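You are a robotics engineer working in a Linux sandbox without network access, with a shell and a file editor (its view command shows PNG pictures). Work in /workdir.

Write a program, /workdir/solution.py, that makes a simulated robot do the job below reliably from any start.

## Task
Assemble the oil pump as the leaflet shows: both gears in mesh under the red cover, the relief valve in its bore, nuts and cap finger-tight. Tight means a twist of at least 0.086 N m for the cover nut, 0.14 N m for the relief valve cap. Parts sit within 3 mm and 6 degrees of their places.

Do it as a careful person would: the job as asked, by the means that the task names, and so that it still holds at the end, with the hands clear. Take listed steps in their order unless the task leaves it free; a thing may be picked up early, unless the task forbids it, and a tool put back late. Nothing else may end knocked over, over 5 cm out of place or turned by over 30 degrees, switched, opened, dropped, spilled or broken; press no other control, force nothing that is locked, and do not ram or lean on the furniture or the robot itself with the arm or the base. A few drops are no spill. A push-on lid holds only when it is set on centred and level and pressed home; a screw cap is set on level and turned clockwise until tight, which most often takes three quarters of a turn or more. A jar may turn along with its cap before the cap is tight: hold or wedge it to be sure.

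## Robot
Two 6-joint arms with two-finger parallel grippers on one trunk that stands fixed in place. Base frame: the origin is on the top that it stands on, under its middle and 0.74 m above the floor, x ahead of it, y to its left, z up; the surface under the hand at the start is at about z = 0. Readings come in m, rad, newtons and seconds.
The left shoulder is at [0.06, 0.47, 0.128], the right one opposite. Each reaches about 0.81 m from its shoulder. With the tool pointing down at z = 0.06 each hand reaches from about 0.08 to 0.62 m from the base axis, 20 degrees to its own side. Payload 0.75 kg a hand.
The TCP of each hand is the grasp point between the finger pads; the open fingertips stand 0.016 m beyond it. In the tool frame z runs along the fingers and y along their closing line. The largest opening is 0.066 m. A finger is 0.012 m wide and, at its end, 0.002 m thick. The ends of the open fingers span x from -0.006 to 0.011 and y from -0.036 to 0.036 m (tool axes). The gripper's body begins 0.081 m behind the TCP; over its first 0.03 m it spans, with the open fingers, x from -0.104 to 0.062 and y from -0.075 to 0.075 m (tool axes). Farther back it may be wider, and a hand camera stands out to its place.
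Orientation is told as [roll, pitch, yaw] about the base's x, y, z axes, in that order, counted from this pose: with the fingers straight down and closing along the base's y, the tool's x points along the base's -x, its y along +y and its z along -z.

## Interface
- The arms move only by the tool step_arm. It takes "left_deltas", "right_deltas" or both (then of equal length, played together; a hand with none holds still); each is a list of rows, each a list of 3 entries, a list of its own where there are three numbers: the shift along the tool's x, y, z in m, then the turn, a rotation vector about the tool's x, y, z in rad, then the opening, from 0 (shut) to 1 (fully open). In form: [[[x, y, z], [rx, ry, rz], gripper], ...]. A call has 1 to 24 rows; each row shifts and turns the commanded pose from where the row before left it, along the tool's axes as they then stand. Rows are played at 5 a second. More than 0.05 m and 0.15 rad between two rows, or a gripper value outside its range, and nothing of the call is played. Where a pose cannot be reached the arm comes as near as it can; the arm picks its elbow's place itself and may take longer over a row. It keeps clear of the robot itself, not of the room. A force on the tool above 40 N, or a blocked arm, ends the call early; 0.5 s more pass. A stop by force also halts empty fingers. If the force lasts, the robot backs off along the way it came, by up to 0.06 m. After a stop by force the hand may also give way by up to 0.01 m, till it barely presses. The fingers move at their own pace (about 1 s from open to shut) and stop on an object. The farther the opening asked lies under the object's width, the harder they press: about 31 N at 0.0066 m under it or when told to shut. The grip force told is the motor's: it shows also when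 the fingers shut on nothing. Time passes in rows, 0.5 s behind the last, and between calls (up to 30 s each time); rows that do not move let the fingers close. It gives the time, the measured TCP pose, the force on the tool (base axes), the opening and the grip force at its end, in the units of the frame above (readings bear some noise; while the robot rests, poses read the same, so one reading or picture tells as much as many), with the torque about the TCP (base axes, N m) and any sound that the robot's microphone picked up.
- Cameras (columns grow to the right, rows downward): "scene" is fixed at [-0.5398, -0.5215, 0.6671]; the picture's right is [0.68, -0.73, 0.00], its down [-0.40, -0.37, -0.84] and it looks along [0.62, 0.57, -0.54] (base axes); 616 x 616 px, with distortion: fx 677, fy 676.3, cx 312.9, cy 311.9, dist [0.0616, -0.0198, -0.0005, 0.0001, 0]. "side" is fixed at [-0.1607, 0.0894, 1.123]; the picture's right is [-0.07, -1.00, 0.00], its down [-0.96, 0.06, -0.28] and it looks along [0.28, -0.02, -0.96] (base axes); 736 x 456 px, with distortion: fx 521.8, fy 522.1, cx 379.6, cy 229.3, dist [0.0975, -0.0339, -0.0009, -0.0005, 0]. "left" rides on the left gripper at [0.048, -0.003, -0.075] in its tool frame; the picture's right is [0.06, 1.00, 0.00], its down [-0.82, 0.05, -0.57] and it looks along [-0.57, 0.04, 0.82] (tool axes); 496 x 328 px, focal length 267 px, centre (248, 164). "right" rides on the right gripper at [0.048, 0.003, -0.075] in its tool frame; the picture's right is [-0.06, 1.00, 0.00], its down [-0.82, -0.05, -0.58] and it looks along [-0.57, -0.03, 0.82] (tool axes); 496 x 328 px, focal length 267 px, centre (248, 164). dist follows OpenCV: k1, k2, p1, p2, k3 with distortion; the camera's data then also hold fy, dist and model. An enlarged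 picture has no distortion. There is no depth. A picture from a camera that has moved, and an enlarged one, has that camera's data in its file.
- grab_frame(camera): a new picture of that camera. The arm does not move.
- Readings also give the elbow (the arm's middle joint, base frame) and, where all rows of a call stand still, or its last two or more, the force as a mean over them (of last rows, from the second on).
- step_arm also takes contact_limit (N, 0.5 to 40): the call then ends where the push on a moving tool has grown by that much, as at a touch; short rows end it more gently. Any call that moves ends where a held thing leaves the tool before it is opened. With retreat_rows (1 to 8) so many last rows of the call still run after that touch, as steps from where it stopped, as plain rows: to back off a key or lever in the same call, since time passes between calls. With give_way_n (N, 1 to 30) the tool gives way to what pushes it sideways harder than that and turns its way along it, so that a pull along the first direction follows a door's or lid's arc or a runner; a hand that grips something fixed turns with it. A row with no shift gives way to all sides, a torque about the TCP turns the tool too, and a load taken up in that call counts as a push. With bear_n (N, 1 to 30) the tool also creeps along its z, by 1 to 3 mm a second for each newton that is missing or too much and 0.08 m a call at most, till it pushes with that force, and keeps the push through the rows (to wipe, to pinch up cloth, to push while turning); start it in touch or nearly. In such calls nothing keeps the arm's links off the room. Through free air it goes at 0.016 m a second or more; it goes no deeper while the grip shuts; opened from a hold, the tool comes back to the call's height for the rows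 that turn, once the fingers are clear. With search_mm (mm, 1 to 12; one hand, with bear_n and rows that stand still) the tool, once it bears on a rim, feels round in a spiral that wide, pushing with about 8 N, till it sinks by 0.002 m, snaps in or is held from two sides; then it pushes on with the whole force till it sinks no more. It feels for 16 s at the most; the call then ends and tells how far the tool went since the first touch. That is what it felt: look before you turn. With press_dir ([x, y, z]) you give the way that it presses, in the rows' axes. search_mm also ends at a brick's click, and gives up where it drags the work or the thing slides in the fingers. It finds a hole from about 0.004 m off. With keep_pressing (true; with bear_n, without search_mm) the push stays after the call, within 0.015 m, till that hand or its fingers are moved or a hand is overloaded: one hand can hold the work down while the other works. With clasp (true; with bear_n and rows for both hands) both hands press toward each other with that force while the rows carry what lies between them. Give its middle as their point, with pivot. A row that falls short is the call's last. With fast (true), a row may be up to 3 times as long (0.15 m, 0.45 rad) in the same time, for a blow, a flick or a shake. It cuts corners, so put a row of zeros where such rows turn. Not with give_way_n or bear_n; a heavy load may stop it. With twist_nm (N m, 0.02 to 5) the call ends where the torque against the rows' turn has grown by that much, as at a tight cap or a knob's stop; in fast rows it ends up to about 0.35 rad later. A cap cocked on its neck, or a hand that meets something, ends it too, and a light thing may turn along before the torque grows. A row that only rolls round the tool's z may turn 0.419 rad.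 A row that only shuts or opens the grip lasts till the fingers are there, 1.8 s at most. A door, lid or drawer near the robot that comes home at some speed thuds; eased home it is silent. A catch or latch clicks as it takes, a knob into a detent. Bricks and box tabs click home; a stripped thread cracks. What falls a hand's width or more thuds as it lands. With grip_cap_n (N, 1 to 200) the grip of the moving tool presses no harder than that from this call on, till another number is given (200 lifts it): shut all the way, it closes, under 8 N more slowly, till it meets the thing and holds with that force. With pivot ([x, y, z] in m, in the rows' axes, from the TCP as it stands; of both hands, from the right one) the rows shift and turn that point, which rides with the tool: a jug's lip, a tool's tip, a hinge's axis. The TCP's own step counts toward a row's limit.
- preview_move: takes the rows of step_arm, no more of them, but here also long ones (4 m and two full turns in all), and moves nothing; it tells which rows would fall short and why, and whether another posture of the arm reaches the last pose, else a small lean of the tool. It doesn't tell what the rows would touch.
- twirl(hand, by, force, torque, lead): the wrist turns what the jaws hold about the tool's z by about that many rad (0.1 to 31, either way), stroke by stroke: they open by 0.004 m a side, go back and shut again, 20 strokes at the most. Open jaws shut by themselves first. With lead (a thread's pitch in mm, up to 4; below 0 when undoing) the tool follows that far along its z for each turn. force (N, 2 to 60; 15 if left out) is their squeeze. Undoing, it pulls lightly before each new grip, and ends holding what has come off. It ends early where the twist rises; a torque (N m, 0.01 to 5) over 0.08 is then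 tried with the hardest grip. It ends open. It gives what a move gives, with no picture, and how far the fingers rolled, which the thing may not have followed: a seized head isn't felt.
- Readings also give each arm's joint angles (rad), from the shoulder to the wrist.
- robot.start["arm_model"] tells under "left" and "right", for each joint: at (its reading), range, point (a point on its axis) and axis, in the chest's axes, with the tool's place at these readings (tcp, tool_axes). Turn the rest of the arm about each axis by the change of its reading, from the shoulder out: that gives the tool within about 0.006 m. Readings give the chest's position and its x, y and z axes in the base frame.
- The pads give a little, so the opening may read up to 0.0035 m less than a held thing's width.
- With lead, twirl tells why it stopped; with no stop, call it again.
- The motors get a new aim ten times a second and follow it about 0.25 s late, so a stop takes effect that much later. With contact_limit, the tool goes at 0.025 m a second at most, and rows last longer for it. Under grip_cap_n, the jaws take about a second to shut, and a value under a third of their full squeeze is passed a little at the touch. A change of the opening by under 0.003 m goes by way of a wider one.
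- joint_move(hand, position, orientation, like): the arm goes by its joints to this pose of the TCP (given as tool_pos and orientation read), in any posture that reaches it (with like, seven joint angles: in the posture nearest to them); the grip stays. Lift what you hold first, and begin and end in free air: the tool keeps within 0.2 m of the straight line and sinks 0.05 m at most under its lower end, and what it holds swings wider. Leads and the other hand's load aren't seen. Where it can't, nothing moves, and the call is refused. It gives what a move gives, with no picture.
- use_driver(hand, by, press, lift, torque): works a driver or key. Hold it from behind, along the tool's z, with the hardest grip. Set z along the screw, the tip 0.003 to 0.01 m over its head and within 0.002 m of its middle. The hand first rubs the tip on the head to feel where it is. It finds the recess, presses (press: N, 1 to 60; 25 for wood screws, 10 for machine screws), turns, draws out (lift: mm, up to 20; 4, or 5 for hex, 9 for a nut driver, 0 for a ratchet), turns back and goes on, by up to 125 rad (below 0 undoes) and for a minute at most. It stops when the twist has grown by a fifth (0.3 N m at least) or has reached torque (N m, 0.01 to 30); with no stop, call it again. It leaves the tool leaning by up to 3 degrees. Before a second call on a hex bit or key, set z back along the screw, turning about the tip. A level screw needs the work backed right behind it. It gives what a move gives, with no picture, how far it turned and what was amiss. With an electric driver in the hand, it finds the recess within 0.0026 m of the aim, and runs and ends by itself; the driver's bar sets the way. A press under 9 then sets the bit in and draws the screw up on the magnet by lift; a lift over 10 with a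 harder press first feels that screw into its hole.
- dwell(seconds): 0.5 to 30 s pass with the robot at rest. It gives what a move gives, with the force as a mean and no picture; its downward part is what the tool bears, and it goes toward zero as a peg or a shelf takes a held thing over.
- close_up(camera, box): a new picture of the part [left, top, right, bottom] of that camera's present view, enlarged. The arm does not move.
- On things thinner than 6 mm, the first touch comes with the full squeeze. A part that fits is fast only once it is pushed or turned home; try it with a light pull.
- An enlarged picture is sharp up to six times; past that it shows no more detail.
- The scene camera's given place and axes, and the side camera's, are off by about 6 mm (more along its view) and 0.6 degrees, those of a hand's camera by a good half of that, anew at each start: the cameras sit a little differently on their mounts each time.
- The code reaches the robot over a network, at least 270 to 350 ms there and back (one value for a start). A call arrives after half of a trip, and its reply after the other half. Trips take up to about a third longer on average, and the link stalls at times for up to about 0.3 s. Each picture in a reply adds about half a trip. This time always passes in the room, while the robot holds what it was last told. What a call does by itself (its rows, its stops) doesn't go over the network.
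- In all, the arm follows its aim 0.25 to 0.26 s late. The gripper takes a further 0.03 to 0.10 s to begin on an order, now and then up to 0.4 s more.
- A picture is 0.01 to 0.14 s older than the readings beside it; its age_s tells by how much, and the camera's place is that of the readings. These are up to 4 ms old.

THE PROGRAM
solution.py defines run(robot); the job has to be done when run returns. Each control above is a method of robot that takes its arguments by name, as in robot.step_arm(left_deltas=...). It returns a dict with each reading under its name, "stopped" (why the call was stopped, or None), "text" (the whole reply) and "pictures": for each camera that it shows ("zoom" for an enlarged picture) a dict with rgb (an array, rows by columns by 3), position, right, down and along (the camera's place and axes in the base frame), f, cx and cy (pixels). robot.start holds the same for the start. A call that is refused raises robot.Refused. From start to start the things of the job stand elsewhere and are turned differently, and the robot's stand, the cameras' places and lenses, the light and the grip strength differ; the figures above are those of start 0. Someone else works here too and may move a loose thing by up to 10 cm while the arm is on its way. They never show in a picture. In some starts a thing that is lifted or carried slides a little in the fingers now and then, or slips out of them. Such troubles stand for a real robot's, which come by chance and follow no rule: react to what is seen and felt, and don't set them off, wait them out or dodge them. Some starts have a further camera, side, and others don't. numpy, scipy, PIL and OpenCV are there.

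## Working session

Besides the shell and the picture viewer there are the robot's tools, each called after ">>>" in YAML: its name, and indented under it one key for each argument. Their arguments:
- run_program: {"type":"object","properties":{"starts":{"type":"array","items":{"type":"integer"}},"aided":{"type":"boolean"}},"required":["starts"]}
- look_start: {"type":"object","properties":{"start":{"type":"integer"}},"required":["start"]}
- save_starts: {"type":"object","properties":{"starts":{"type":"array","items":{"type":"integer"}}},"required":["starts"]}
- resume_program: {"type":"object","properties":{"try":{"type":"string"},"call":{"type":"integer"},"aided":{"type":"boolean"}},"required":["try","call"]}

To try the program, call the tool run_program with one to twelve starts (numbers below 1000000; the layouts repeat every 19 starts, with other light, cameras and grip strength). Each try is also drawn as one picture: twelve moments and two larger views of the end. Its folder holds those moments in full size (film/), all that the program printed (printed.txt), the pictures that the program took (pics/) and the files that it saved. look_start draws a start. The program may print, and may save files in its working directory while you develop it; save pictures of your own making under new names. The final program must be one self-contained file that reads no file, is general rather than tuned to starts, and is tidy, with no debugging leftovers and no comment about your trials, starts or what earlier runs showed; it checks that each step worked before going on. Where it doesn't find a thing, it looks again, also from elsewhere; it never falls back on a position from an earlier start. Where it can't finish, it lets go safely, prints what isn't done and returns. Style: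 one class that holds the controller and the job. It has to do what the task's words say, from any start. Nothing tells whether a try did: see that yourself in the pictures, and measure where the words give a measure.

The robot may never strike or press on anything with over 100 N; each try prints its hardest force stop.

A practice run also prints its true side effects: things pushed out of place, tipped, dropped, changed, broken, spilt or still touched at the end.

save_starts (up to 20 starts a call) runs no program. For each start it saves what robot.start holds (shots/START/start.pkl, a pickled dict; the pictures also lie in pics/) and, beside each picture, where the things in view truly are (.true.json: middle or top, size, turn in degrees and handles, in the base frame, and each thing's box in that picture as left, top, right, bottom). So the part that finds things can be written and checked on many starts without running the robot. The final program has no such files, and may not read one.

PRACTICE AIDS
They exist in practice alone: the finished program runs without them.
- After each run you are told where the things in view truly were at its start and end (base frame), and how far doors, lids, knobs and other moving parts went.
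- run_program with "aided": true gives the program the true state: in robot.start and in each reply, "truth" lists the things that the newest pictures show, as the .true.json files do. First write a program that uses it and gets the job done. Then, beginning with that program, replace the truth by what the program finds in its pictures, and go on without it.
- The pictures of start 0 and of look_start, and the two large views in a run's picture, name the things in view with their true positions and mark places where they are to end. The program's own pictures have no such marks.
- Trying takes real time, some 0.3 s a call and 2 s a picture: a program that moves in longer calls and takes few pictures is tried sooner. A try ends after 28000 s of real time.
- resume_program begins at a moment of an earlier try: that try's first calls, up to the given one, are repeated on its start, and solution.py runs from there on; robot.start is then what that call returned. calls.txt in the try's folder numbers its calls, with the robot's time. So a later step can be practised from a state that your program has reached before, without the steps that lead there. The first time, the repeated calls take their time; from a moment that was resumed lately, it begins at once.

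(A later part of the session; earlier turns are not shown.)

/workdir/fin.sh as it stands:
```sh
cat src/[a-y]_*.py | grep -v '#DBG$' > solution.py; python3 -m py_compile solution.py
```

```bash
cd /workdir && sed -n 430,830p src/g_job.py
```

```text
            arm, T, cells = lookouts[np.argmax(gains)]
            weights[cells] *= 0.1
            self.look_out(arm, T, propped=tries >= 5 and tries % 2)
            if tries < 5:
                self.scan_from_afar([part])
        raise Lost(f'the {part.kind} cannot be found')

    def place_leaflet(self, margin):
        """Find the leaflet's stand, which the hands have to keep clear of by this margin."""
        for camera in self.watchers:
            match = find_leaflet(self.close_up(camera, np.eye(4), WHOLE_VIEW))
            self.log('LEAFLET', camera.name, match.share, match.T[:3, 3], yaw_of(match.T) / DEG)  #DBG
            if match.share > 0.45:
                self.bench.set_fixture('leaflet', apply(match.T, LEAFLET_POINTS), margin)
                return

    def look_for_wall(self, arm):
        """Turn the hand's camera outward to see if the elbow has room beyond the bench's end."""
        place = arm.base + (220, 0, 170) - 70 * arm.outward
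        self.travel(arm, upright(*place, arm.outward[1] * 110 * DEG) @ pose(rotation=DOWN))
        view = self.close_up(arm, np.eye(4), WHOLE_VIEW)
        arm.walled = not open_beyond(view, arm)
        self.log('WALL', arm.name, arm.walled, view.contrast); pickle.dump((view.rgb, view.f, view.centre, view.T, arm.tool()), open('wall_%s.pkl' % arm.name, 'wb'))  #DBG

    def survey(self):
        """Find the leaflet and the parts, and calibrate both arms on them."""
        self.place_leaflet(25)
        for arm in self.arms:
            self.find_fingers(arm)
            self.park(arm)
        self.scan_from_afar(self.bench.parts)
        lookouts = self.bench.lookouts()
        for arm in self.arms:
            own = [lookout for lookout in lookouts if lookout[0] is arm]
            for _ in range(2):
                weights = np.ones(len(BENCH_CELLS))
                for part in self.bench.known():
                    reach = part.shape.reach * ('rack' not in part.kind) + 25
                    weights += 30 * cells_near(part.T, reach)
                _, T, _ = max(own, key=lambda lookout: weights[lookout[2]].sum())
                self.look_out(arm, T)
                own = [lookout for lookout in own if lookout[1][:3, 0] @ T[:3, 0] < 0.1]
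            self.look_for_wall(arm)
        self.park(self.arms[-1])
        self.place_leaflet(15)
        self.surveyed = True
        return True

    # ---- handling

    def aim(self, arm, part, grip):
        """Measure a part; returns the tool's pose for this grip, if it is still a good one."""
        self.look(arm, part)
        T = grip.at(part.T)
        room = self.bench.clearance(arm, T, grip.wide, self.bench.obstacles([part], narrow=True))
        if room < -2 or np.linalg.norm(between(arm.tool(), T)[3:5]) > 0.3:
            raise Setback(f'the {part.kind} calls for another grip')
        return T

    def grasp(self, arm, part, grip):
        """Come down on a part along the fingers, steered by the hand's camera, and shut them."""
        arm.opening, self.attempt = FULL_GAP, (arm, grip.at(part.T))
        clear = TIP_Z - apply(inv(grip.G), part.cloud)[:, 2].min()
        self.hover(arm, backed(grip.at(part.T), clear + 35), 10)
        T = self.aim(arm, part, grip)
        arm.opening = grip.wide
        for _ in range(3):
            self.settle(arm, backed(T, clear + 5), 1.5)
            T = self.aim(arm, part, grip)
            if apart(inv(arm.tool()) @ T, np.eye(4)) < 3:
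                break
        self.settle(arm, T, 0.8)
        arm.width = grip.width
        self.set_fingers(arm, 0)
        self.log('gap', arm.gap, 'force', self.reply[arm.name + '_grasp_force'])  #DBG
        arm.held, arm.hold, part.landmark = part, inv(arm.tool()) @ part.T, None
        if not -3.5 < arm.gap - grip.width < 1:
            self.let_go(arm)
            raise Setback(f'the fingers did not close well on the {part.kind}')

    def pick(self, arm, part, grip):
        self.grasp(arm, part, grip)
        arm.hold_share = 0.75
        self.look_in_hand(arm)
        part.source = part.T
        self.glide(arm, raised(backed(arm.tool(), 15), 10))
        self.look_in_hand(arm)

    def let_go(self, arm):
        """Open the fingers a little, draw back clear and open them fully."""
        self.update_places()
        arm.held = None
        self.set_fingers(arm, max(arm.gap, arm.width) + 7)
        for T in (backed(arm.tool(), distance) for distance in (35, 25, 15)):
            q = arm.solve(T)
            if q is not None and arm.leeway(q) > 0:
                self.glide(arm, T)
                break
        self.set_fingers(arm, FULL_GAP)

    def put_down(self, arm):
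        """Set the held part down on a free spot, as nearly upright as the grip allows."""
        part, target = arm.held, self.bench.resting_place(arm)
        self.attempt = arm, target @ inv(arm.hold)
        self.log('PUT DOWN', part.kind, round(tilt_of(target) / DEG), target[:3, 3])  #DBG
        self.hover(arm, target @ inv(arm.hold), 15)
        self.look_in_hand(arm)
        self.lower(arm, raised(target, -2) @ inv(arm.hold), 4, 5)
        self.let_go(arm)
        if not self.spot(arm, part):
            self.search(part, arm)

    def insert(self, arm, seat, engage, enough):
        """Hold the part true over its seat and lower it till it is near enough to that."""
        part = arm.held
        self.attempt = arm, self.body.T @ seat @ inv(arm.hold)
        self.hover(arm, self.body.T @ seat @ inv(arm.hold), engage + 27)
        for tries in range(4):
            if not self.look_in_hand(arm) and not self.look_in_hand(arm):
                self.put_down(arm)
                raise Setback(f'the {part.kind} has shifted in the fingers')
            if part.kind != 'cover':
                self.look(arm, self.body)
            elif not self.glimpse(arm) and not tries:
                self.log('PEEK')  #DBG
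                self.travel(arm, self.bench.vantage(arm))
                self.look(arm, self.body)
            T = self.body.T @ seat @ inv(arm.hold)
            if tries and apart(arm.tool(), T) < 3 and (arm.tool() - T)[2, 3] < engage + 12:
                break
            self.settle(arm, raised(T, engage + (5 if apart(arm.tool(), T) < 8 else 27)), 1.5)
        self.settle(arm, raised(T, engage + 2.5), 0.7)
        short = self.lower(arm, raised(T, -1), 3 if part.kind in THREADS else 5, enough) - 1
        self.log('SHORT', arm.held.kind, short)  #DBG
        if short > enough:
            self.body.landmark = None
            self.glide(arm, raised(arm.tool(), engage + 8 - short))
            arm.adrift = True
            self.look_in_hand(arm)
            raise Setback(f'the {part.kind} did not go in')

    # ---- the leaflet's steps

    def seats_for(self, kind, seat):
        """The turns of a seat that will do; the idler's teeth have to meet the drive's gaps."""
        first, step = 0, 360 if kind == 'cover' else 15
        if kind == 'idler':
            first, step = 18 - yaw_of(self.fitted[0].seat) / DEG, 36
        turns = (first + np.arange(0, 360, step)) * DEG
        return [self.body.T @ seat @ upright(0, 0, 0, turn) for turn in turns]

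    def choose_grip(self, part, seats, rise):
        """An arm and a grip that take the part to its seat, or else to a better place."""
        grips = grips_of(part.kind, (0, 15, -15), 25)
        _, arm, grip, _ = self.bench.cheapest(part, self.arms, grips, part.T, seats, rise)
        plan = (arm, grip) if arm else self.bench.righting(part, part.T)
        plan = plan or self.bench.freeing(part)
        if not plan:
            self.search(part)
            raise Setback(f'no hand can take the {part.kind}')
        self.log('PLAN', part.kind, plan[0].name, plan[1].cost, 'lean', 180 - tilt_of(plan[1].G) / DEG, 'direct', bool(arm))  #DBG
        return plan

    def make_room(self):
        """Drag the body a little way if it stands where no hand could turn a nut or the cap."""
        if self.body.T is None:
            self.search(self.body)
        if self.station is None or apart(self.station, self.body.T) > 50:
            self.station = self.body.T
        fixed = self.bench.obstacles([part for part in self.bench.parts if 'rack' not in part.kind])

        def cost(T):
            return sum(self.bench.sweep(part, (T @ seat)[:3, 3], fixed)[0]
                       for part, seat, _ in self.steps[len(self.fitted):] if part.kind in THREADS)

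        if cost(self.body.T) < np.inf:
            return True
        pump = [self.body] + [part for part, *_ in self.steps if part.seat is not None]
        around = self.bench.obstacles(pump)
        around = cKDTree(around[around[:, 2] < STUD_Z, :2])
        targets = [upright(*shift) @ self.station for shift in ring(33, corners=12)]
        options = [(cost(T), T) for T in targets
                   if around.query(apply(T, self.body.cloud)[:, :2])[0].min() > 6]
        best, target = min(options, key=lambda option: option[0], default=(np.inf, None))
        grips, here = grips_of('body', (0, 15, -15)), self.body.T
        _, arm, grip, _ = self.bench.cheapest(self.body, self.arms, grips, here, [here], 35)
        if arm is None or best == np.inf:
            return True
        self.log('DRAG', arm.name, target[:3, 3], best)  #DBG
        self.grasp(arm, self.body, grip)
        goal = target @ inv(arm.hold)
        for _ in range(12):
            step = between(arm.tool(), goal)
            self.log('drag', step * K, self.reply[arm.name + '_ft_force'], (arm.command - arm.q))  #DBG
            if apart(arm.tool(), goal) < 3:
                break
            aim = arm.solve(nudged(arm.tool(), step * min(1, 6 / apart(arm.tool(), goal))))
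            if aim is None:
                break
            self.send(arm, np.linspace(arm.command, arm.command + aim - arm.q, 4)[1:])
        self.let_go(arm)
        self.look(arm, self.body)
        return False

    def place(self, part, seat, engage):
        """One try at getting a part onto its seat; tells whether it was left there."""
        for thing in (self.body, part):
            if thing.T is None:
                self.search(thing)
        arm = next((arm for arm in self.arms if arm.held), None)
        if arm is None:
            arm, grip = self.choose_grip(part, self.seats_for(part.kind, seat), engage + 27)
            self.pick(arm, part, grip)
        seats = self.seats_for(part.kind, seat) if arm.hold[2, 2] < -0.9 else []
        grip = Grip(inv(arm.hold), arm.width)
        *_, target = self.bench.cheapest(part, [arm], [grip], None, seats, engage + 20)
        if target is None:
            self.put_down(arm)
            return False
        seat = inv(self.body.T) @ target
        pitch, rest, _ = THREADS.get(part.kind, (1, 0, 0))
        try:
            self.insert(arm, seat, engage, rest + 3.5 if rest else 6)
        except Setback:
            # A part that slips out right over its seat is looked for there first.
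            if not arm.emptied() or apart(arm.tool() @ arm.hold, target) > 8:
                raise
        part.seat, self.to_turn = raised(seat, rest), 2 * np.pi * rest / pitch
        self.let_go(arm)
        return True

    def inspect(self, part, seat):
        """See that a part is on its seat or thread, if need be from elsewhere; tells how high."""
        arm = min(self.arms, key=lambda arm: apart(arm.tool(), part.T))
        rest = THREADS[part.kind][1] if part.kind in THREADS else 0
        for tries in range(3):
            if tries or apart(arm.tool(), part.T) > 35:
                grips, above = grips_of(part.kind, (0, 15, -15), 30), raised(part.T, 35)
                _, arm, grip, T = self.bench.cheapest(part, self.arms, grips, None, [above], 5)
                if arm is None:
                    raise Setback(f'no hand can look at the {part.kind}')
                self.bench.letdowns.append((arm, T @ grip.G))
                self.travel(arm, T @ grip.G)
            self.look(arm, self.body)
            found = self.look_on_body(arm, part)
            height = np.inf if found is None else (found - seat)[2, 3]
            if height < rest + (6 if part.shape.reach < 8 else 3.5):
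                astray = abs((found - part.seat)[2, 3]) > 2.5
                z = seat[2, 3] + np.clip(height, 0, rest) if astray else part.seat[2, 3]
                part.seat = upright(*seat[:2, 3], z, yaw_of(found))
                return height
            T = self.scan_body(arm, part)
            if T is not None and (tilt_of(T) > 0.25 or (T - part.T)[2, 3] > 18):
                part.T = T
                break
        part.seat = None
        raise Setback(f'the {part.kind} is not on its seat')

    def roll(self, arm, angle, rows, **options):
        """Turn the hand clockwise about its own axis; returns the twist that resists it."""
        way = -np.sign(arm.chain(arm.q)[2][5, 2]) * np.eye(6)[5]
        self.send(arm, [arm.command + way * angle * (k + 1) / rows for k in range(rows)], **options)
        return arm.torque[2]

    def take_flats(self, arm, part, seat, first):
        """The tool's pose on the flats of a nut or the cap that come next after the pose first."""
        found = self.look_on_body(arm, part, 3.0, 0.3)
        if found is None:
            raise Setback(f'the {part.kind} is not on its thread')
        self.body.T, self.body.landmark = self.body.T @ upright(*(found - seat)[:2, 3]), None
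        part.seat = upright(*part.seat[:3, 3], yaw_of(found))
        poses = [raised(self.body.T, 1) @ part.seat @ grip.G for grip in flats_of(part.kind)]
        return min(poses, key=lambda T: (yaw_of(first) - yaw_of(T) + 0.1) % (2 * np.pi))

    def stroke(self, arm, angle, twists, tight):
        """Turn fast while the thread runs free, then feel the twist; returns (angle, snug)."""
        self.send(arm, [arm.press(3)])
        turned, snug = np.clip(self.to_turn - 2.0, 0, angle), False
        if turned:
            self.roll(arm, turned, int(turned / 0.32) + 1, twist_nm=0.2)
        self.log('swift', turned, 'to turn', self.to_turn - turned, 'twist', arm.torque[2], self.reply['stopped'], self.reply[arm.name + '_ft_force'])  #DBG
        while turned < angle - 0.01 and not snug:
            step = min(0.06 if twists[-1] > 0.12 else 0.13, angle - turned)
            turned += step
            twists.append(self.roll(arm, step, 2))
            snug = np.mean(twists[-4:]) >= tight
            self.log('inch', self.to_turn - turned, 'twist', twists[-1], 'lag', (arm.command - arm.q)[5], 'gap', arm.gap)  #DBG
        self.to_turn -= turned
        self.send(arm, [arm.balance(arm.q)])
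        return turned, snug

    def screw(self, part, seat):
        """Run a nut or the cap down stroke by stroke; tells whether it is down and tight."""
        pitch, _, tight = THREADS[part.kind]
        _, arm, first, whole = self.bench.sweep(part, part.T[:3, 3], self.bench.obstacles([part]))
        if arm is None:
            raise Setback(f'no hand can turn the {part.kind}')
        self.log('SWEEP', _, arm.name, whole / DEG)  #DBG
        grip = flats_of(part.kind)[0]
        self.attempt, arm.width, arm.opening = (arm, first), grip.width, grip.loose
        self.hover(arm, first, 25)
        self.look(arm, self.body)
        twists = [0, 0, 0]
        for count in range(int(50 / whole) + 3):
            T = self.take_flats(arm, part, seat, first)
            if not count:
                self.settle(arm, raised(T, 12), 1.5)
            self.settle(arm, T, 0.8)
            self.set_fingers(arm, 0)
            self.log('regrip', arm.gap, between(arm.tool(), T) * K)  #DBG
            if not -3.5 < arm.gap - arm.width < 1:
                raise Setback(f'the fingers did not close well on the {part.kind}')
            angle = whole - wrap(yaw_of(first) - yaw_of(T)) + 0.06
            turned, snug = self.stroke(arm, angle, twists, tight)
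            height = seat[2, 3] + max(self.to_turn, 0) / (2 * np.pi) * pitch
            part.seat = upright(*seat[:2, 3], height, yaw_of(part.seat) - turned)
            if snug:
                break
            self.set_fingers(arm, grip.loose)
            self.roll(arm, -whole, 1)
        self.let_go(arm)
        return self.inspect(part, seat) < 2.5 and snug

    def recover(self):
        """After a setback, bring the hands clear and search for a part that has fallen."""
        for arm in self.arms:
            if arm.held is self.body or arm.emptied():
                part = arm.held
                self.let_go(arm)
                self.search(part, arm)
            elif not arm.held and arm.opening < FULL_GAP:
                self.let_go(arm)

    def persist(self, action, *arguments):
        """Repeat an action till it tells of success, shunning the poses that have failed."""
        trouble, self.attempt, self.bench.letdowns = None, None, []
        for _ in range(18):
            try:
                if trouble:
                    self.recover()
                trouble = None
                if action(*arguments):
                    return
            except Lost:
                raise
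            except (Setback, ValueError) as setback:
                trouble = setback
                self.bench.letdowns = self.bench.letdowns + [self.attempt] if self.attempt else []
                self.attempt = None
                self.log('SETBACK', setback)  #DBG
        raise trouble or Setback('it did not work after several tries')

    def fit(self, part, seat, engage):
        """One try at a step of the leaflet; tells whether the step is done."""
        if not self.make_room() or part.seat is None and not self.place(part, seat, engage):
            return False
        self.inspect(part, seat)
        return part.kind not in THREADS or self.screw(part, seat)

    def withdraw(self):
        """Set down what is held and bring both hands clear of the work."""
        self.recover()
        for arm in self.arms:
            if arm.held:
                self.put_down(arm)
        for arm in self.arms:
            self.park(arm)
        return True

    def assemble(self):
        """Take the leaflet's steps in their order, and tell what is left undone."""
        try:
            self.persist(self.survey)
            self.state('surveyed')  #DBG
            for part, seat, engage in self.steps:
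                self.persist(self.fit, part, seat, engage)
                self.fitted.append(part)
                self.body.shape.riders += ((part.shape, part.seat),)
                self.state('DONE ' + part.kind)  #DBG
            print('The oil pump is assembled.')
        except Exception as trouble:
            undone = ', '.join(part.kind for part, *_ in self.steps[len(self.fitted):])
            print(f'Not done: {undone}; {trouble}.')
            import traceback; self.log(traceback.format_exc())  #DBG
        try:
            self.persist(self.withdraw)
        except Setback as setback:
            print(f'The hands are not clear: {setback}.')


def run(robot):
    PumpAssembly(robot).assemble()
```

```bash
cd /workdir && sh fin.sh && python3 tmp/lint.py solution.py; awk 'length>100' solution.py | wc -l; grep -nE "DBG|self\.log|self\.show|pickle|truth|open\(" solution.py; cp solution.py tmp/cand_046.py; wc -l solution.py; python3 -c "
L=[7,4,5,6,11,12,14,17,0,2,9,16]
out=[]
for i,l in enumerate(L):
    n=403000+i*7919
    n+= (l-n)%19
    out.append(n)
print(out,[n%19 for n in out])
print([n%19 for n in (133021,144422,155865,167342,178667,190148,201435,213048,224219,235624,247031,258665)])
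"
```

```text
unused globals {'run'}
eye unused {'q'}
solve unused {'landmark'}
rested unused {'share'}
unused attrs set()
self attrs not defined {'FRICTION', 'CELL', 'JOINTS', 'GIVE', 'LEAST_STEP', 'DROOP', 'LOAD_FRICTION', 'BINS'}
0
2280 solution.py
[403016, 410936, 418841, 426765, 434693, 442598, 450523, 458449, 466355, 474280, 482191, 490121] [7, 4, 5, 6, 11, 12, 14, 17, 0, 2, 9, 16]
[2, 3, 8, 9, 10, 15, 16, 1, 0, 5, 12, 18]
```

>>> run_program:
  starts: [403016,410936,418841,426765,434693,442598,450523,458449,466355,474280,482191,490121]
  aided: false

```text
start 403016: the program ran to its end; ended at 989 s after 557 calls; force stops 0; side effects: none; picture: runs/046_start403016/film.png
truly, at the start (base frame, m): oil pump body middle [0.124, 0.108, 0.039], turned -84.0 degrees; drive gear middle [0.103, -0.03, 0.035], turned -17.0 degrees; idler gear middle [0.249, 0.239, 0.025], turned 165.0 degrees; pump cover middle [0.046, 0.316, 0.013], turned -1.0 degrees; relief plunger middle [0.32, -0.282, 0.018], turned -134.0 degrees; relief spring middle [0.297, 0.083, 0.014], turned 173.0 degrees; cover nut middle [0.142, -0.159, 0.006], turned -72.0 degrees; cover nut middle [0.183, -0.017, 0.006], turned 153.0 degrees; relief valve cap middle [0.233, -0.088, 0.017], turned -20.0 degrees; leaflet middle [0.432, 0.009, 0.133], turned -93.0 degrees; duct tape middle [0.5, -0.35, 0.024], turned -78.0 degrees
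truly, at the end (base frame, m): oil pump body middle [0.124, 0.11, 0.039], turned -84.0 degrees; drive gear middle [0.11, 0.126, 0.047], turned -84.0 degrees; idler gear middle [0.114, 0.091, 0.037], turned -101.0 degrees; pump cover middle [0.112, 0.108, 0.061], turned -84.0 degrees; relief plunger middle [0.162, 0.115, 0.052], turned 172.0 degrees; relief spring middle [0.162, 0.114, 0.062], turned -178.0 degrees; cover nut middle [0.107, 0.158, 0.067], turned -102.0 degrees; cover nut middle [0.118, 0.06, 0.067], turned -70.0 degrees; relief valve cap middle [0.162, 0.114, 0.065], turned 24.0 degrees; duct tape middle [0.5, -0.35, 0.024], turned -78.0 degrees
The oil pump is assembled.

start 410936: the program ran to its end; ended at 1019 s after 582 calls; force stops 0; side effects: none; picture: runs/046_start410936/film.png
truly, at the start (base frame, m): oil pump body middle [0.152, -0.289, 0.039], turned -172.0 degrees; drive gear middle [0.159, 0.113, 0.035], turned 33.0 degrees; idler gear middle [0.297, 0.398, 0.025], turned -116.0 degrees; pump cover middle [0.053, 0.256, 0.013], turned 173.0 degrees; relief plunger middle [0.112, 0.061, 0.018], turned -175.0 degrees; relief spring middle [0.302, -0.248, 0.014], turned -60.0 degrees; cover nut middle [0.006, -0.136, 0.006], turned 123.0 degrees; cover nut middle [0.214, -0.01, 0.006], turned 26.0 degrees; relief valve cap middle [0.13, -0.073, 0.017], turned 128.0 degrees; leaflet middle [0.435, 0.082, 0.133], turned -108.0 degrees; duct tape middle [0.5, -0.35, 0.024], turned -78.0 degrees
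truly, at the end (base frame, m): oil pump body middle [0.146, -0.297, 0.039], turned -174.0 degrees; drive gear middle [0.163, -0.284, 0.047], turned -38.0 degrees; idler gear middle [0.128, -0.288, 0.037], turned 140.0 degrees; pump cover middle [0.145, -0.286, 0.061], turned -174.0 degrees; relief plunger middle [0.15, -0.336, 0.052], turned -171.0 degrees; relief spring middle [0.15, -0.335, 0.062], turned 8.0 degrees; cover nut middle [0.194, -0.281, 0.067], turned -144.0 degrees; cover nut middle [0.096, -0.291, 0.067], turned -71.0 degrees; relief valve cap middle [0.15, -0.336, 0.065], turned 163.0 degrees; duct tape middle [0.5, -0.35, 0.024], turned -78.0 degrees; leaflet middle [0.435, 0.082, 0.133], turned -108.0 degrees
The oil pump is assembled.

start 418841: the program ran to its end; ended at 964 s after 551 calls; force stops 0; side effects: none; picture: runs/046_start418841/film.png
truly, at the start (base frame, m): oil pump body middle [0.181, 0.042, 0.039], turned -132.0 degrees; drive gear middle [0.188, 0.178, 0.035], turned -6.0 degrees; idler gear middle [0.003, 0.226, 0.025], turned 106.0 degrees; pump cover middle [0.101, 0.254, 0.013], turned 74.0 degrees; relief plunger middle [0.118, -0.206, 0.018], turned 131.0 degrees; relief spring middle [0.033, -0.115, 0.014], turned 91.0 degrees; cover nut middle [0.225, -0.075, 0.006], turned 115.0 degrees; cover nut middle [0.068, -0.33, 0.006], turned 70.0 degrees; relief valve cap middle [0.126, -0.101, 0.017], turned 77.0 degrees; leaflet middle [0.436, 0.095, 0.133], turned -89.0 degrees; duct tape middle [0.5, -0.35, 0.024], turned -78.0 degrees
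truly, at the end (base frame, m): oil pump body middle [0.182, 0.044, 0.039], turned -133.0 degrees; drive gear middle [0.185, 0.064, 0.047], turned -29.0 degrees; idler gear middle [0.161, 0.039, 0.037], turned -112.0 degrees; pump cover middle [0.173, 0.051, 0.061], turned -133.0 degrees; relief plunger middle [0.21, 0.018, 0.052], turned -171.0 degrees; relief spring middle [0.211, 0.018, 0.062], turned -43.0 degrees; cover nut middle [0.207, 0.087, 0.067], turned -75.0 degrees; cover nut middle [0.14, 0.016, 0.067], turned -44.0 degrees; relief valve cap middle [0.21, 0.018, 0.065], turned 127.0 degrees; duct tape middle [0.5, -0.35, 0.024], turned -78.0 degrees; leaflet middle [0.436, 0.095, 0.133], turned -89.0 degrees
The oil pump is assembled.

start 426765: the program ran to its end; ended at 966 s after 573 calls; force stops 0; side effects: none; picture: runs/046_start426765/film.png
truly, at the start (base frame, m): oil pump body middle [0.133, -0.113, 0.039], turned 90.0 degrees; drive gear middle [0.087, 0.053, 0.035], turned -175.0 degrees; idler gear middle [0.218, 0.064, 0.025], turned -129.0 degrees; pump cover middle [0.096, 0.268, 0.013], turned -115.0 degrees; relief plunger middle [0.212, -0.437, 0.018], turned 139.0 degrees; relief spring middle [0.105, -0.251, 0.014], turned 21.0 degrees; cover nut middle [0.021, -0.313, 0.006], turned 177.0 degrees; cover nut middle [0.109, -0.21, 0.006], turned 121.0 degrees; relief valve cap middle [0.231, -0.026, 0.017], turned -76.0 degrees; duct tape middle [0.5, -0.45, 0.024], turned -78.0 degrees
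truly, at the end (base frame, m): oil pump body middle [0.13, -0.115, 0.039], turned 90.0 degrees; drive gear middle [0.142, -0.132, 0.047], turned -119.0 degrees; idler gear middle [0.142, -0.097, 0.037], turned -151.0 degrees; pump cover middle [0.142, -0.115, 0.061], turned 90.0 degrees; relief plunger middle [0.092, -0.115, 0.052], turned 137.0 degrees; relief spring middle [0.092, -0.114, 0.062], turned -32.0 degrees; cover nut middle [0.141, -0.066, 0.067], turned -29.0 degrees; cover nut middle [0.142, -0.164, 0.067], turned 109.0 degrees; relief valve cap middle [0.092, -0.115, 0.065], turned -173.0 degrees; duct tape middle [0.5, -0.45, 0.024], turned -78.0 degrees
The oil pump is assembled.

start 434693: the program ran to its end; ended at 660 s after 354 calls; force stops 0; side effects: none; picture: runs/046_start434693/film.png
truly, at the start (base frame, m): oil pump body middle [0.203, -0.097, 0.039], turned -161.0 degrees; drive gear middle [0.279, 0.298, 0.035], turned 143.0 degrees; idler gear middle [0.203, 0.023, 0.025], turned 164.0 degrees; pump cover middle [0.04, 0.247, 0.013], turned 92.0 degrees; relief plunger middle [0.107, 0.082, 0.018], turned -33.0 degrees; relief spring middle [0.174, -0.326, 0.014], turned 67.0 degrees; cover nut middle [0.172, -0.228, 0.006], turned 131.0 degrees; cover nut middle [0.096, -0.2, 0.006], turned 173.0 degrees; relief valve cap middle [0.016, -0.151, 0.017], turned 121.0 degrees; duct tape middle [0.5, -0.45, 0.024], turned -78.0 degrees
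truly, at the end (base frame, m): oil pump body middle [0.202, -0.097, 0.039], turned -161.0 degrees; drive gear middle [0.215, -0.081, 0.047], turned -41.0 degrees; idler gear middle [0.182, -0.092, 0.037], turned 133.0 degrees; pump cover middle [0.199, -0.086, 0.061], turned -161.0 degrees; relief plunger middle [0.107, 0.082, 0.018], turned -33.0 degrees; relief spring middle [0.174, -0.326, 0.014], turned 67.0 degrees; cover nut middle [0.172, -0.228, 0.006], turned 131.0 degrees; cover nut middle [0.096, -0.2, 0.006], turned 173.0 degrees; relief valve cap middle [0.016, -0.151, 0.017], turned 121.0 degrees; duct tape middle [0.5, -0.45, 0.024], turned -78.0 degrees; leaflet middle [0.444, -0.047, 0.133], turned -104.0 degrees
Not done: nut, nut, plunger, spring, cap; the fingers did not close well on the nut.

start 442598: the program ran to its end; ended at 1047 s after 599 calls; force stops 0; side effects: none; picture: runs/046_start442598/film.png
truly, at the start (base frame, m): oil pump body middle [0.193, 0.005, 0.039], turned 12.0 degrees; drive gear middle [0.279, 0.379, 0.035], turned -128.0 degrees; idler gear middle [0.101, 0.198, 0.025], turned -76.0 degrees; pump cover middle [0.101, 0.289, 0.013], turned 7.0 degrees; relief plunger middle [0.258, 0.131, 0.018], turned -104.0 degrees; relief spring middle [0.041, -0.094, 0.014], turned 72.0 degrees; cover nut middle [-0.003, -0.216, 0.006], turned -84.0 degrees; cover nut middle [0.099, -0.126, 0.006], turned 53.0 degrees; relief valve cap middle [0.275, -0.154, 0.017], turned -123.0 degrees; leaflet middle [0.455, 0.107, 0.133], turned -91.0 degrees; duct tape middle [0.5, -0.35, 0.024], turned -78.0 degrees
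truly, at the end (base frame, m): oil pump body middle [0.189, 0.007, 0.039], turned 16.0 degrees; drive gear middle [0.175, -0.009, 0.047], turned -104.0 degrees; idler gear middle [0.209, 0.001, 0.037], turned -171.0 degrees; pump cover middle [0.192, -0.004, 0.061], turned 16.0 degrees; relief plunger middle [0.178, 0.044, 0.052], turned -117.0 degrees; relief spring middle [0.179, 0.044, 0.062], turned 80.0 degrees; cover nut middle [0.239, 0.009, 0.067], turned -14.0 degrees; cover nut middle [0.145, -0.017, 0.067], turned -42.0 degrees; relief valve cap middle [0.178, 0.044, 0.065], turned 126.0 degrees; duct tape middle [0.5, -0.35, 0.024], turned -78.0 degrees; leaflet middle [0.455, 0.107, 0.133], turned -91.0 degrees
The oil pump is assembled.

start 450523: the program ran to its end; ended at 1006 s after 584 calls; force stops 0; side effects: none; picture: runs/046_start450523/film.png
truly, at the start (base frame, m): oil pump body middle [0.144, -0.109, 0.039], turned -71.0 degrees; drive gear middle [0.149, 0.015, 0.035], turned 153.0 degrees; idler gear middle [0.252, 0.035, 0.025], turned 119.0 degrees; pump cover middle [0.014, 0.268, 0.013], turned -47.0 degrees; relief plunger middle [0.249, -0.228, 0.018], turned 92.0 degrees; relief spring middle [0.046, -0.32, 0.014], turned 60.0 degrees; cover nut middle [0.17, -0.35, 0.006], turned -70.0 degrees; cover nut middle [0.02, -0.124, 0.006], turned -176.0 degrees; relief valve cap middle [0.153, -0.276, 0.017], turned 54.0 degrees; duct tape middle [0.5, -0.45, 0.024], turned -78.0 degrees; leaflet middle [0.403, -0.001, 0.133], turned -90.0 degrees
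truly, at the end (base frame, m): oil pump body middle [0.143, -0.115, 0.039], turned -73.0 degrees; drive gear middle [0.127, -0.102, 0.047], turned 32.0 degrees; idler gear middle [0.137, -0.136, 0.037], turned 21.0 degrees; pump cover middle [0.132, -0.119, 0.061], turned -73.0 degrees; relief plunger middle [0.18, -0.103, 0.052], turned -172.0 degrees; relief spring middle [0.18, -0.103, 0.062], turned 152.0 degrees; cover nut middle [0.146, -0.165, 0.067], turned 179.0 degrees; relief valve cap middle [0.18, -0.104, 0.065], turned -174.0 degrees; duct tape middle [0.5, -0.45, 0.024], turned -78.0 degrees
The oil pump is assembled.

start 458449: the program ran to its end; ended at 1163 s after 650 calls; force stops 0; side effects: none; picture: runs/046_start458449/film.png
truly, at the start (base frame, m): oil pump body middle [0.121, -0.161, 0.039], turned 156.0 degrees; drive gear middle [0.098, 0.16, 0.018], turned -96.0 degrees; idler gear middle [0.157, 0.283, 0.025], turned 51.0 degrees; pump cover middle [0.048, 0.21, 0.013], turned -116.0 degrees; relief plunger middle [0.202, -0.018, 0.018], turned 38.0 degrees; relief spring middle [0.081, 0.051, 0.014], turned -156.0 degrees; cover nut middle [0.234, -0.239, 0.006], turned -1.0 degrees; cover nut middle [0.201, -0.407, 0.006], turned 93.0 degrees; relief valve cap middle [0.213, -0.304, 0.017], turned -87.0 degrees; leaflet middle [0.391, -0.085, 0.133], turned -100.0 degrees; duct tape middle [0.5, -0.45, 0.024], turned -78.0 degrees
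truly, at the end (base frame, m): oil pump body middle [0.119, -0.166, 0.039], turned 153.0 degrees; drive gear middle [0.14, -0.163, 0.047], turned 33.0 degrees; idler gear middle [0.109, -0.148, 0.037], turned -69.0 degrees; pump cover middle [0.125, -0.155, 0.061], turned 153.0 degrees; relief plunger middle [0.102, -0.2, 0.052], turned 40.0 degrees; relief spring middle [0.102, -0.2, 0.062], turned -114.0 degrees; cover nut middle [0.168, -0.178, 0.067], turned -68.0 degrees; cover nut middle [0.081, -0.134, 0.067], turned 3.0 degrees; relief valve cap middle [0.102, -0.2, 0.065], turned 8.0 degrees; duct tape middle [0.5, -0.45, 0.024], turned -78.0 degrees; leaflet middle [0.391, -0.085, 0.133], turned -100.0 degrees
The oil pump is assembled.

start 466355: the program ran to its end; ended at 1050 s after 594 calls; force stops 0; side effects: none; picture: runs/046_start466355/film.png
truly, at the start (base frame, m): oil pump body middle [0.149, -0.045, 0.039], turned 102.0 degrees; drive gear middle [0.022, 0.153, 0.035], turned -53.0 degrees; idler gear middle [0.085, 0.231, 0.025], turned 46.0 degrees; pump cover middle [0.136, 0.121, 0.013], turned -46.0 degrees; relief plunger middle [0.048, -0.053, 0.018], turned 72.0 degrees; relief spring middle [0.148, -0.169, 0.014], turned 110.0 degrees; cover nut middle [0.16, -0.221, 0.006], turned 169.0 degrees; cover nut middle [0.317, -0.23, 0.006], turned -13.0 degrees; relief valve cap middle [0.047, -0.245, 0.017], turned 1.0 degrees; duct tape middle [0.5, -0.45, 0.024], turned -78.0 degrees; leaflet middle [0.423, 0.072, 0.133], turned -98.0 degrees
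truly, at the end (base frame, m): oil pump body middle [0.148, -0.047, 0.039], turned 100.0 degrees; drive gear middle [0.162, -0.062, 0.047], turned 44.0 degrees; idler gear middle [0.156, -0.028, 0.037], turned 65.0 degrees; pump cover middle [0.159, -0.045, 0.061], turned 100.0 degrees; relief plunger middle [0.11, -0.053, 0.052], turned 132.0 degrees; relief spring middle [0.11, -0.053, 0.062], turned 66.0 degrees; cover nut middle [0.151, 0.004, 0.067], turned 101.0 degrees; cover nut middle [0.167, -0.093, 0.067], turned 55.0 degrees; relief valve cap middle [0.11, -0.053, 0.065], turned -104.0 degrees; duct tape middle [0.5, -0.45, 0.024], turned -78.0 degrees; leaflet middle [0.423, 0.072, 0.133], turned -98.0 degrees
The oil pump is assembled.

start 474280: the program ran to its end; ended at 994 s after 560 calls; force stops 0; side effects: none; picture: runs/046_start474280/film.png
truly, at the start (base frame, m): oil pump body middle [0.203, -0.011, 0.039], turned 114.0 degrees; drive gear middle [0.118, -0.195, 0.035], turned -60.0 degrees; idler gear middle [0.182, 0.279, 0.025], turned -37.0 degrees; pump cover middle [0.092, 0.167, 0.013], turned -32.0 degrees; relief plunger middle [0.318, -0.403, 0.018], turned -127.0 degrees; relief spring middle [0.215, -0.137, 0.014], turned 153.0 degrees; cover nut middle [0.05, -0.102, 0.006], turned 62.0 degrees; cover nut middle [0.067, -0.255, 0.006], turned -72.0 degrees; relief valve cap middle [0.274, -0.123, 0.017], turned -3.0 degrees; leaflet middle [0.44, -0.085, 0.133], turned -92.0 degrees; duct tape middle [0.5, -0.45, 0.024], turned -78.0 degrees
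truly, at the end (base frame, m): oil pump body middle [0.201, -0.012, 0.039], turned 113.0 degrees; drive gear middle [0.219, -0.023, 0.047], turned -67.0 degrees; idler gear middle [0.204, 0.009, 0.037], turned -48.0 degrees; pump cover middle [0.212, -0.007, 0.061], turned 113.0 degrees; relief plunger middle [0.166, -0.027, 0.052], turned -104.0 degrees; relief spring middle [0.165, -0.026, 0.062], turned 137.0 degrees; cover nut middle [0.192, 0.038, 0.067], turned 37.0 degrees; cover nut middle [0.231, -0.052, 0.067], turned -95.0 degrees; relief valve cap middle [0.166, -0.027, 0.065], turned -149.0 degrees; duct tape middle [0.5, -0.45, 0.024], turned -78.0 degrees; leaflet middle [0.44, -0.085, 0.133], turned -92.0 degrees
The oil pump is assembled.

start 482191: the program ran to its end; ended at 1105 s after 620 calls; force stops 0; side effects: none; picture: runs/046_start482191/film.png
truly, at the start (base frame, m): oil pump body middle [0.053, -0.165, 0.039], turned 16.0 degrees; drive gear middle [0.25, 0.159, 0.035], turned -86.0 degrees; idler gear middle [0.14, 0.105, 0.025], turned -156.0 degrees; pump cover middle [0.139, 0.334, 0.013], turned 96.0 degrees; relief plunger middle [0.163, -0.27, 0.018], turned -125.0 degrees; relief spring middle [0.027, -0.307, 0.014], turned -66.0 degrees; cover nut middle [0.217, -0.024, 0.006], turned 146.0 degrees; cover nut middle [0.228, -0.092, 0.006], turned -35.0 degrees; relief valve cap middle [0.158, -0.051, 0.017], turned -8.0 degrees; duct tape middle [0.5, -0.35, 0.024], turned -78.0 degrees; leaflet middle [0.438, -0.025, 0.133], turned -95.0 degrees
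truly, at the end (base frame, m): oil pump body middle [0.053, -0.169, 0.039], turned 17.0 degrees; drive gear middle [0.039, -0.185, 0.047], turned -58.0 degrees; idler gear middle [0.073, -0.174, 0.037], turned 110.0 degrees; pump cover middle [0.056, -0.18, 0.061], turned 17.0 degrees; relief plunger middle [0.042, -0.132, 0.052], turned 129.0 degrees; relief spring middle [0.041, -0.132, 0.062], turned 134.0 degrees; cover nut middle [0.103, -0.165, 0.067], turned -147.0 degrees; cover nut middle [0.009, -0.194, 0.067], turned 135.0 degrees; relief valve cap middle [0.041, -0.132, 0.065], turned -103.0 degrees; duct tape middle [0.5, -0.35, 0.024], turned -78.0 degrees
The oil pump is assembled.

start 490121: the program ran to its end; ended at 958 s after 552 calls; force stops 0; side effects: none; picture: runs/046_start490121/film.png
truly, at the start (base frame, m): oil pump body middle [0.147, -0.063, 0.039], turned 174.0 degrees; drive gear middle [0.028, -0.13, 0.035], turned -3.0 degrees; idler gear middle [0.22, -0.378, 0.025], turned 162.0 degrees; pump cover middle [0.217, -0.2, 0.013], turned 15.0 degrees; relief plunger middle [0.289, 0.049, 0.018], turned 157.0 degrees; relief spring middle [0.019, 0.075, 0.014], turned 88.0 degrees; cover nut middle [0.115, 0.102, 0.006], turned -16.0 degrees; cover nut middle [0.174, 0.275, 0.006], turned -115.0 degrees; relief valve cap middle [0.168, 0.148, 0.017], turned 9.0 degrees
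truly, at the end (base frame, m): oil pump body middle [0.146, -0.07, 0.039], turned 174.0 degrees; drive gear middle [0.164, -0.059, 0.047], turned 69.0 degrees; idler gear middle [0.13, -0.056, 0.037], turned 154.0 degrees; pump cover middle [0.147, -0.058, 0.061], turned 174.0 degrees; relief plunger middle [0.142, -0.107, 0.052], turned -69.0 degrees; relief spring middle [0.142, -0.108, 0.062], turned 83.0 degrees; cover nut middle [0.098, -0.053, 0.067], turned 13.0 degrees; cover nut middle [0.196, -0.063, 0.067], turned 116.0 degrees; relief valve cap middle [0.142, -0.108, 0.065], turned 125.0 degrees; door lever middle [0.511, -0.672, 0.281], turned to -0.0 degrees (shut 0.0, open 40.0)
truly, parts that move: door lever turns from 0 (shut) to 40 (open) degrees: -0 at the start, -0 to -0 on the way, -0 at the end
The oil pump is assembled.
```

```bash
cd /workdir && ls runs/046_start434693 && ls runs/046_start434693/pics | wc -l && sed -n 165,260p runs/046_start434693/calls.txt | cut -c1-220
```

```text
calls.txt
film
film.png
pics
printed.txt
solution.py
248
165 308.4 s step_arm
166 310.4 s step_arm
167 315.1 s step_arm
168 315.4 s close_up
169 317.7 s step_arm
170 318.0 s close_up
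171 319.9 s step_arm
172 321.5 s step_arm
173 323.1 s step_arm
174 324.9 s step_arm
175 326.9 s step_arm
176 330.4 s step_arm
177 330.7 s close_up
178 332.8 s step_arm
179 333.1 s close_up
180 334.9 s step_arm
181 336.3 s step_arm
182 337.9 s step_arm
183 339.5 s step_arm
184 341.3 s step_arm
185 343.3 s step_arm
186 346.9 s step_arm
187 347.2 s close_up
188 349.6 s step_arm
189 349.9 s close_up
190 351.6 s step_arm
191 353.2 s step_arm
192 354.8 s step_arm
193 356.6 s step_arm
194 358.6 s step_arm
195 365.1 s step_arm
196 366.4 s step_arm
197 366.6 s close_up
198 369.2 s step_arm
199 370.6 s step_arm
200 370.9 s close_up
201 372.9 s step_arm
202 374.2 s step_arm
203 375.9 s step_arm
204 377.7 s step_arm
205 379.7 s step_arm
206 381.5 s joint_move
207 387.2 s step_arm
208 390.0 s step_arm
209 390.3 s close_up
210 390.9 s close_up
211 391.5 s close_up
212 392.0 s close_up
213 393.3 s close_up
214 394.8 s close_up
215 395.3 s close_up
216 397.0 s close_up
217 398.7 s close_up
218 399.2 s close_up
219 400.6 s close_up
220 402.0 s close_up
221 402.6 s close_up
222 411.8 s step_arm
223 412.1 s close_up
224 414.7 s step_arm
225 415.0 s close_up
226 417.2 s step_arm
227 418.6 s step_arm
228 420.2 s step_arm
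229 421.8 s step_arm
230 424.0 s step_arm
231 426.0 s step_arm
232 432.6 s step_arm
233 437.4 s step_arm
234 437.7 s close_up
235 439.4 s step_arm
236 441.2 s step_arm
237 442.6 s step_arm
238 449.1 s step_arm
239 450.3 s step_arm
240 450.6 s close_up
241 452.7 s step_arm
242 453.0 s close_up
243 454.7 s step_arm
244 456.1 s step_arm
245 457.7 s step_arm
246 459.5 s step_arm
247 461.5 s step_arm
248 465.2 s step_arm
249 465.5 s close_up
250 467.8 s step_arm
251 468.1 s close_up
252 470.2 s step_arm
253 471.6 s step_arm
254 473.2 s step_arm
255 475.1 s step_arm
256 477.1 s step_arm
257 483.5 s step_arm
258 484.9 s step_arm
259 485.2 s close_up
260 487.7 s step_arm
```

View /workdir/runs/046_start434693/film.png

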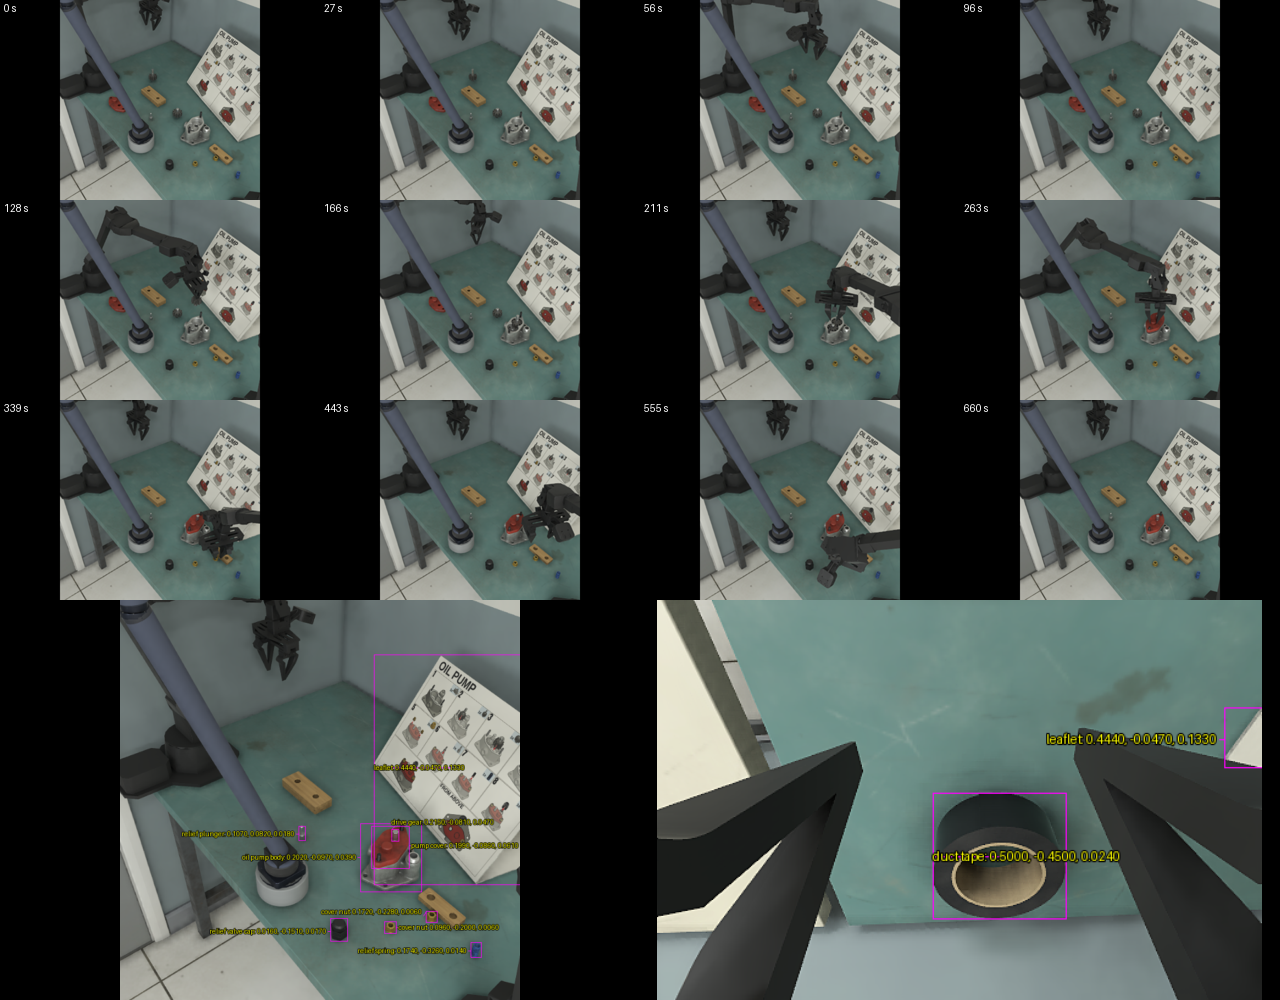

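```bash
cd /workdir && ls runs/046_start434693/pics | grep png | tr '\n' ' '; python3 - <<'E'
from PIL import Image, ImageDraw
import glob
fs=sorted(glob.glob('runs/046_start434693/pics/*.png'))
print(len(fs))
sel=fs[-56:-26]
W,H=320,212
im=Image.new('RGB',(W*5,H*6))
for i,f in enumerate(sel):
    p=Image.open(f).convert('RGB').resize((W,H)); ImageDraw.Draw(p).text((4,4),f.split('/')[-1],fill=(255,255,0))
    im.paste(p,((i%5)*W,(i//5)*H))
im.save('tmp/m046.png')
E
cat mk.sh; cat full.py
```

```text
000_left.png 000_right.png 000_scene.png 000_side.png 001_zoom.png 007_zoom.png 008_zoom.png 009_zoom.png 010_zoom.png 011_zoom.png 012_zoom.png 014_zoom.png 015_zoom.png 016_zoom.png 018_zoom.png 019_zoom.png 021_zoom.png 022_zoom.png 024_zoom.png 025_zoom.png 026_zoom.png 027_zoom.png 031_zoom.png 032_zoom.png 034_zoom.png 035_zoom.png 038_zoom.png 039_zoom.png 040_zoom.png 044_zoom.png 050_zoom.png 051_zoom.png 052_zoom.png 053_zoom.png 056_zoom.png 057_zoom.png 058_zoom.png 062_zoom.png 065_zoom.png 067_zoom.png 072_zoom.png 076_zoom.png 078_zoom.png 082_zoom.png 083_zoom.png 085_zoom.png 086_zoom.png 105_zoom.png 106_zoom.png 114_zoom.png 116_zoom.png 119_zoom.png 121_zoom.png 124_zoom.png 125_zoom.png 127_zoom.png 128_zoom.png 141_zoom.png 142_zoom.png 148_zoom.png 150_zoom.png 156_zoom.png 158_zoom.png 160_zoom.png 161_zoom.png 164_zoom.png 165_zoom.png 182_zoom.png 183_zoom.png 189_zoom.png 191_zoom.png 199_zoom.png 201_zoom.png 209_zoom.png 211_zoom.png 220_zoom.png 222_zoom.png 231_zoom.png 234_zoom.png 244_zoom.png 245_zoom.png 246_zoom.png 247_zoom.png 248_zoom.png 249_zoom.png 250_zoom.png 251_zoom.png 252_zoom.png 254_zoom.png 255_zoom.png 256_zoom.png 257_zoom.png 259_zoom.png 261_zoom.png 271_zoom.png 278_zoom.png 280_zoom.png 287_zoom.png 290_zoom.png 298_zoom.png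 301_zoom.png 312_zoom.png 314_zoom.png 326_zoom.png 328_zoom.png 329_zoom.png 330_zoom.png 331_zoom.png 332_zoom.png 333_zoom.png 334_zoom.png 335_zoom.png 336_zoom.png 337_zoom.png 343_zoom.png 345_zoom.png 354_zoom.png 356_zoom.png 370_zoom.png 372_zoom.png 381_zoom.png 383_zoom.png 390_zoom.png 392_zoom.png 124
cat src/[a-y]_*.py dbg.py $1 > solution.py; python3 -m py_compile solution.py
def run(robot):
    j=Dev(robot)
    try: j.assemble()
    except Exception as e: print(repr(e)); j.log(traceback.format_exc())
    j.state('end')
```

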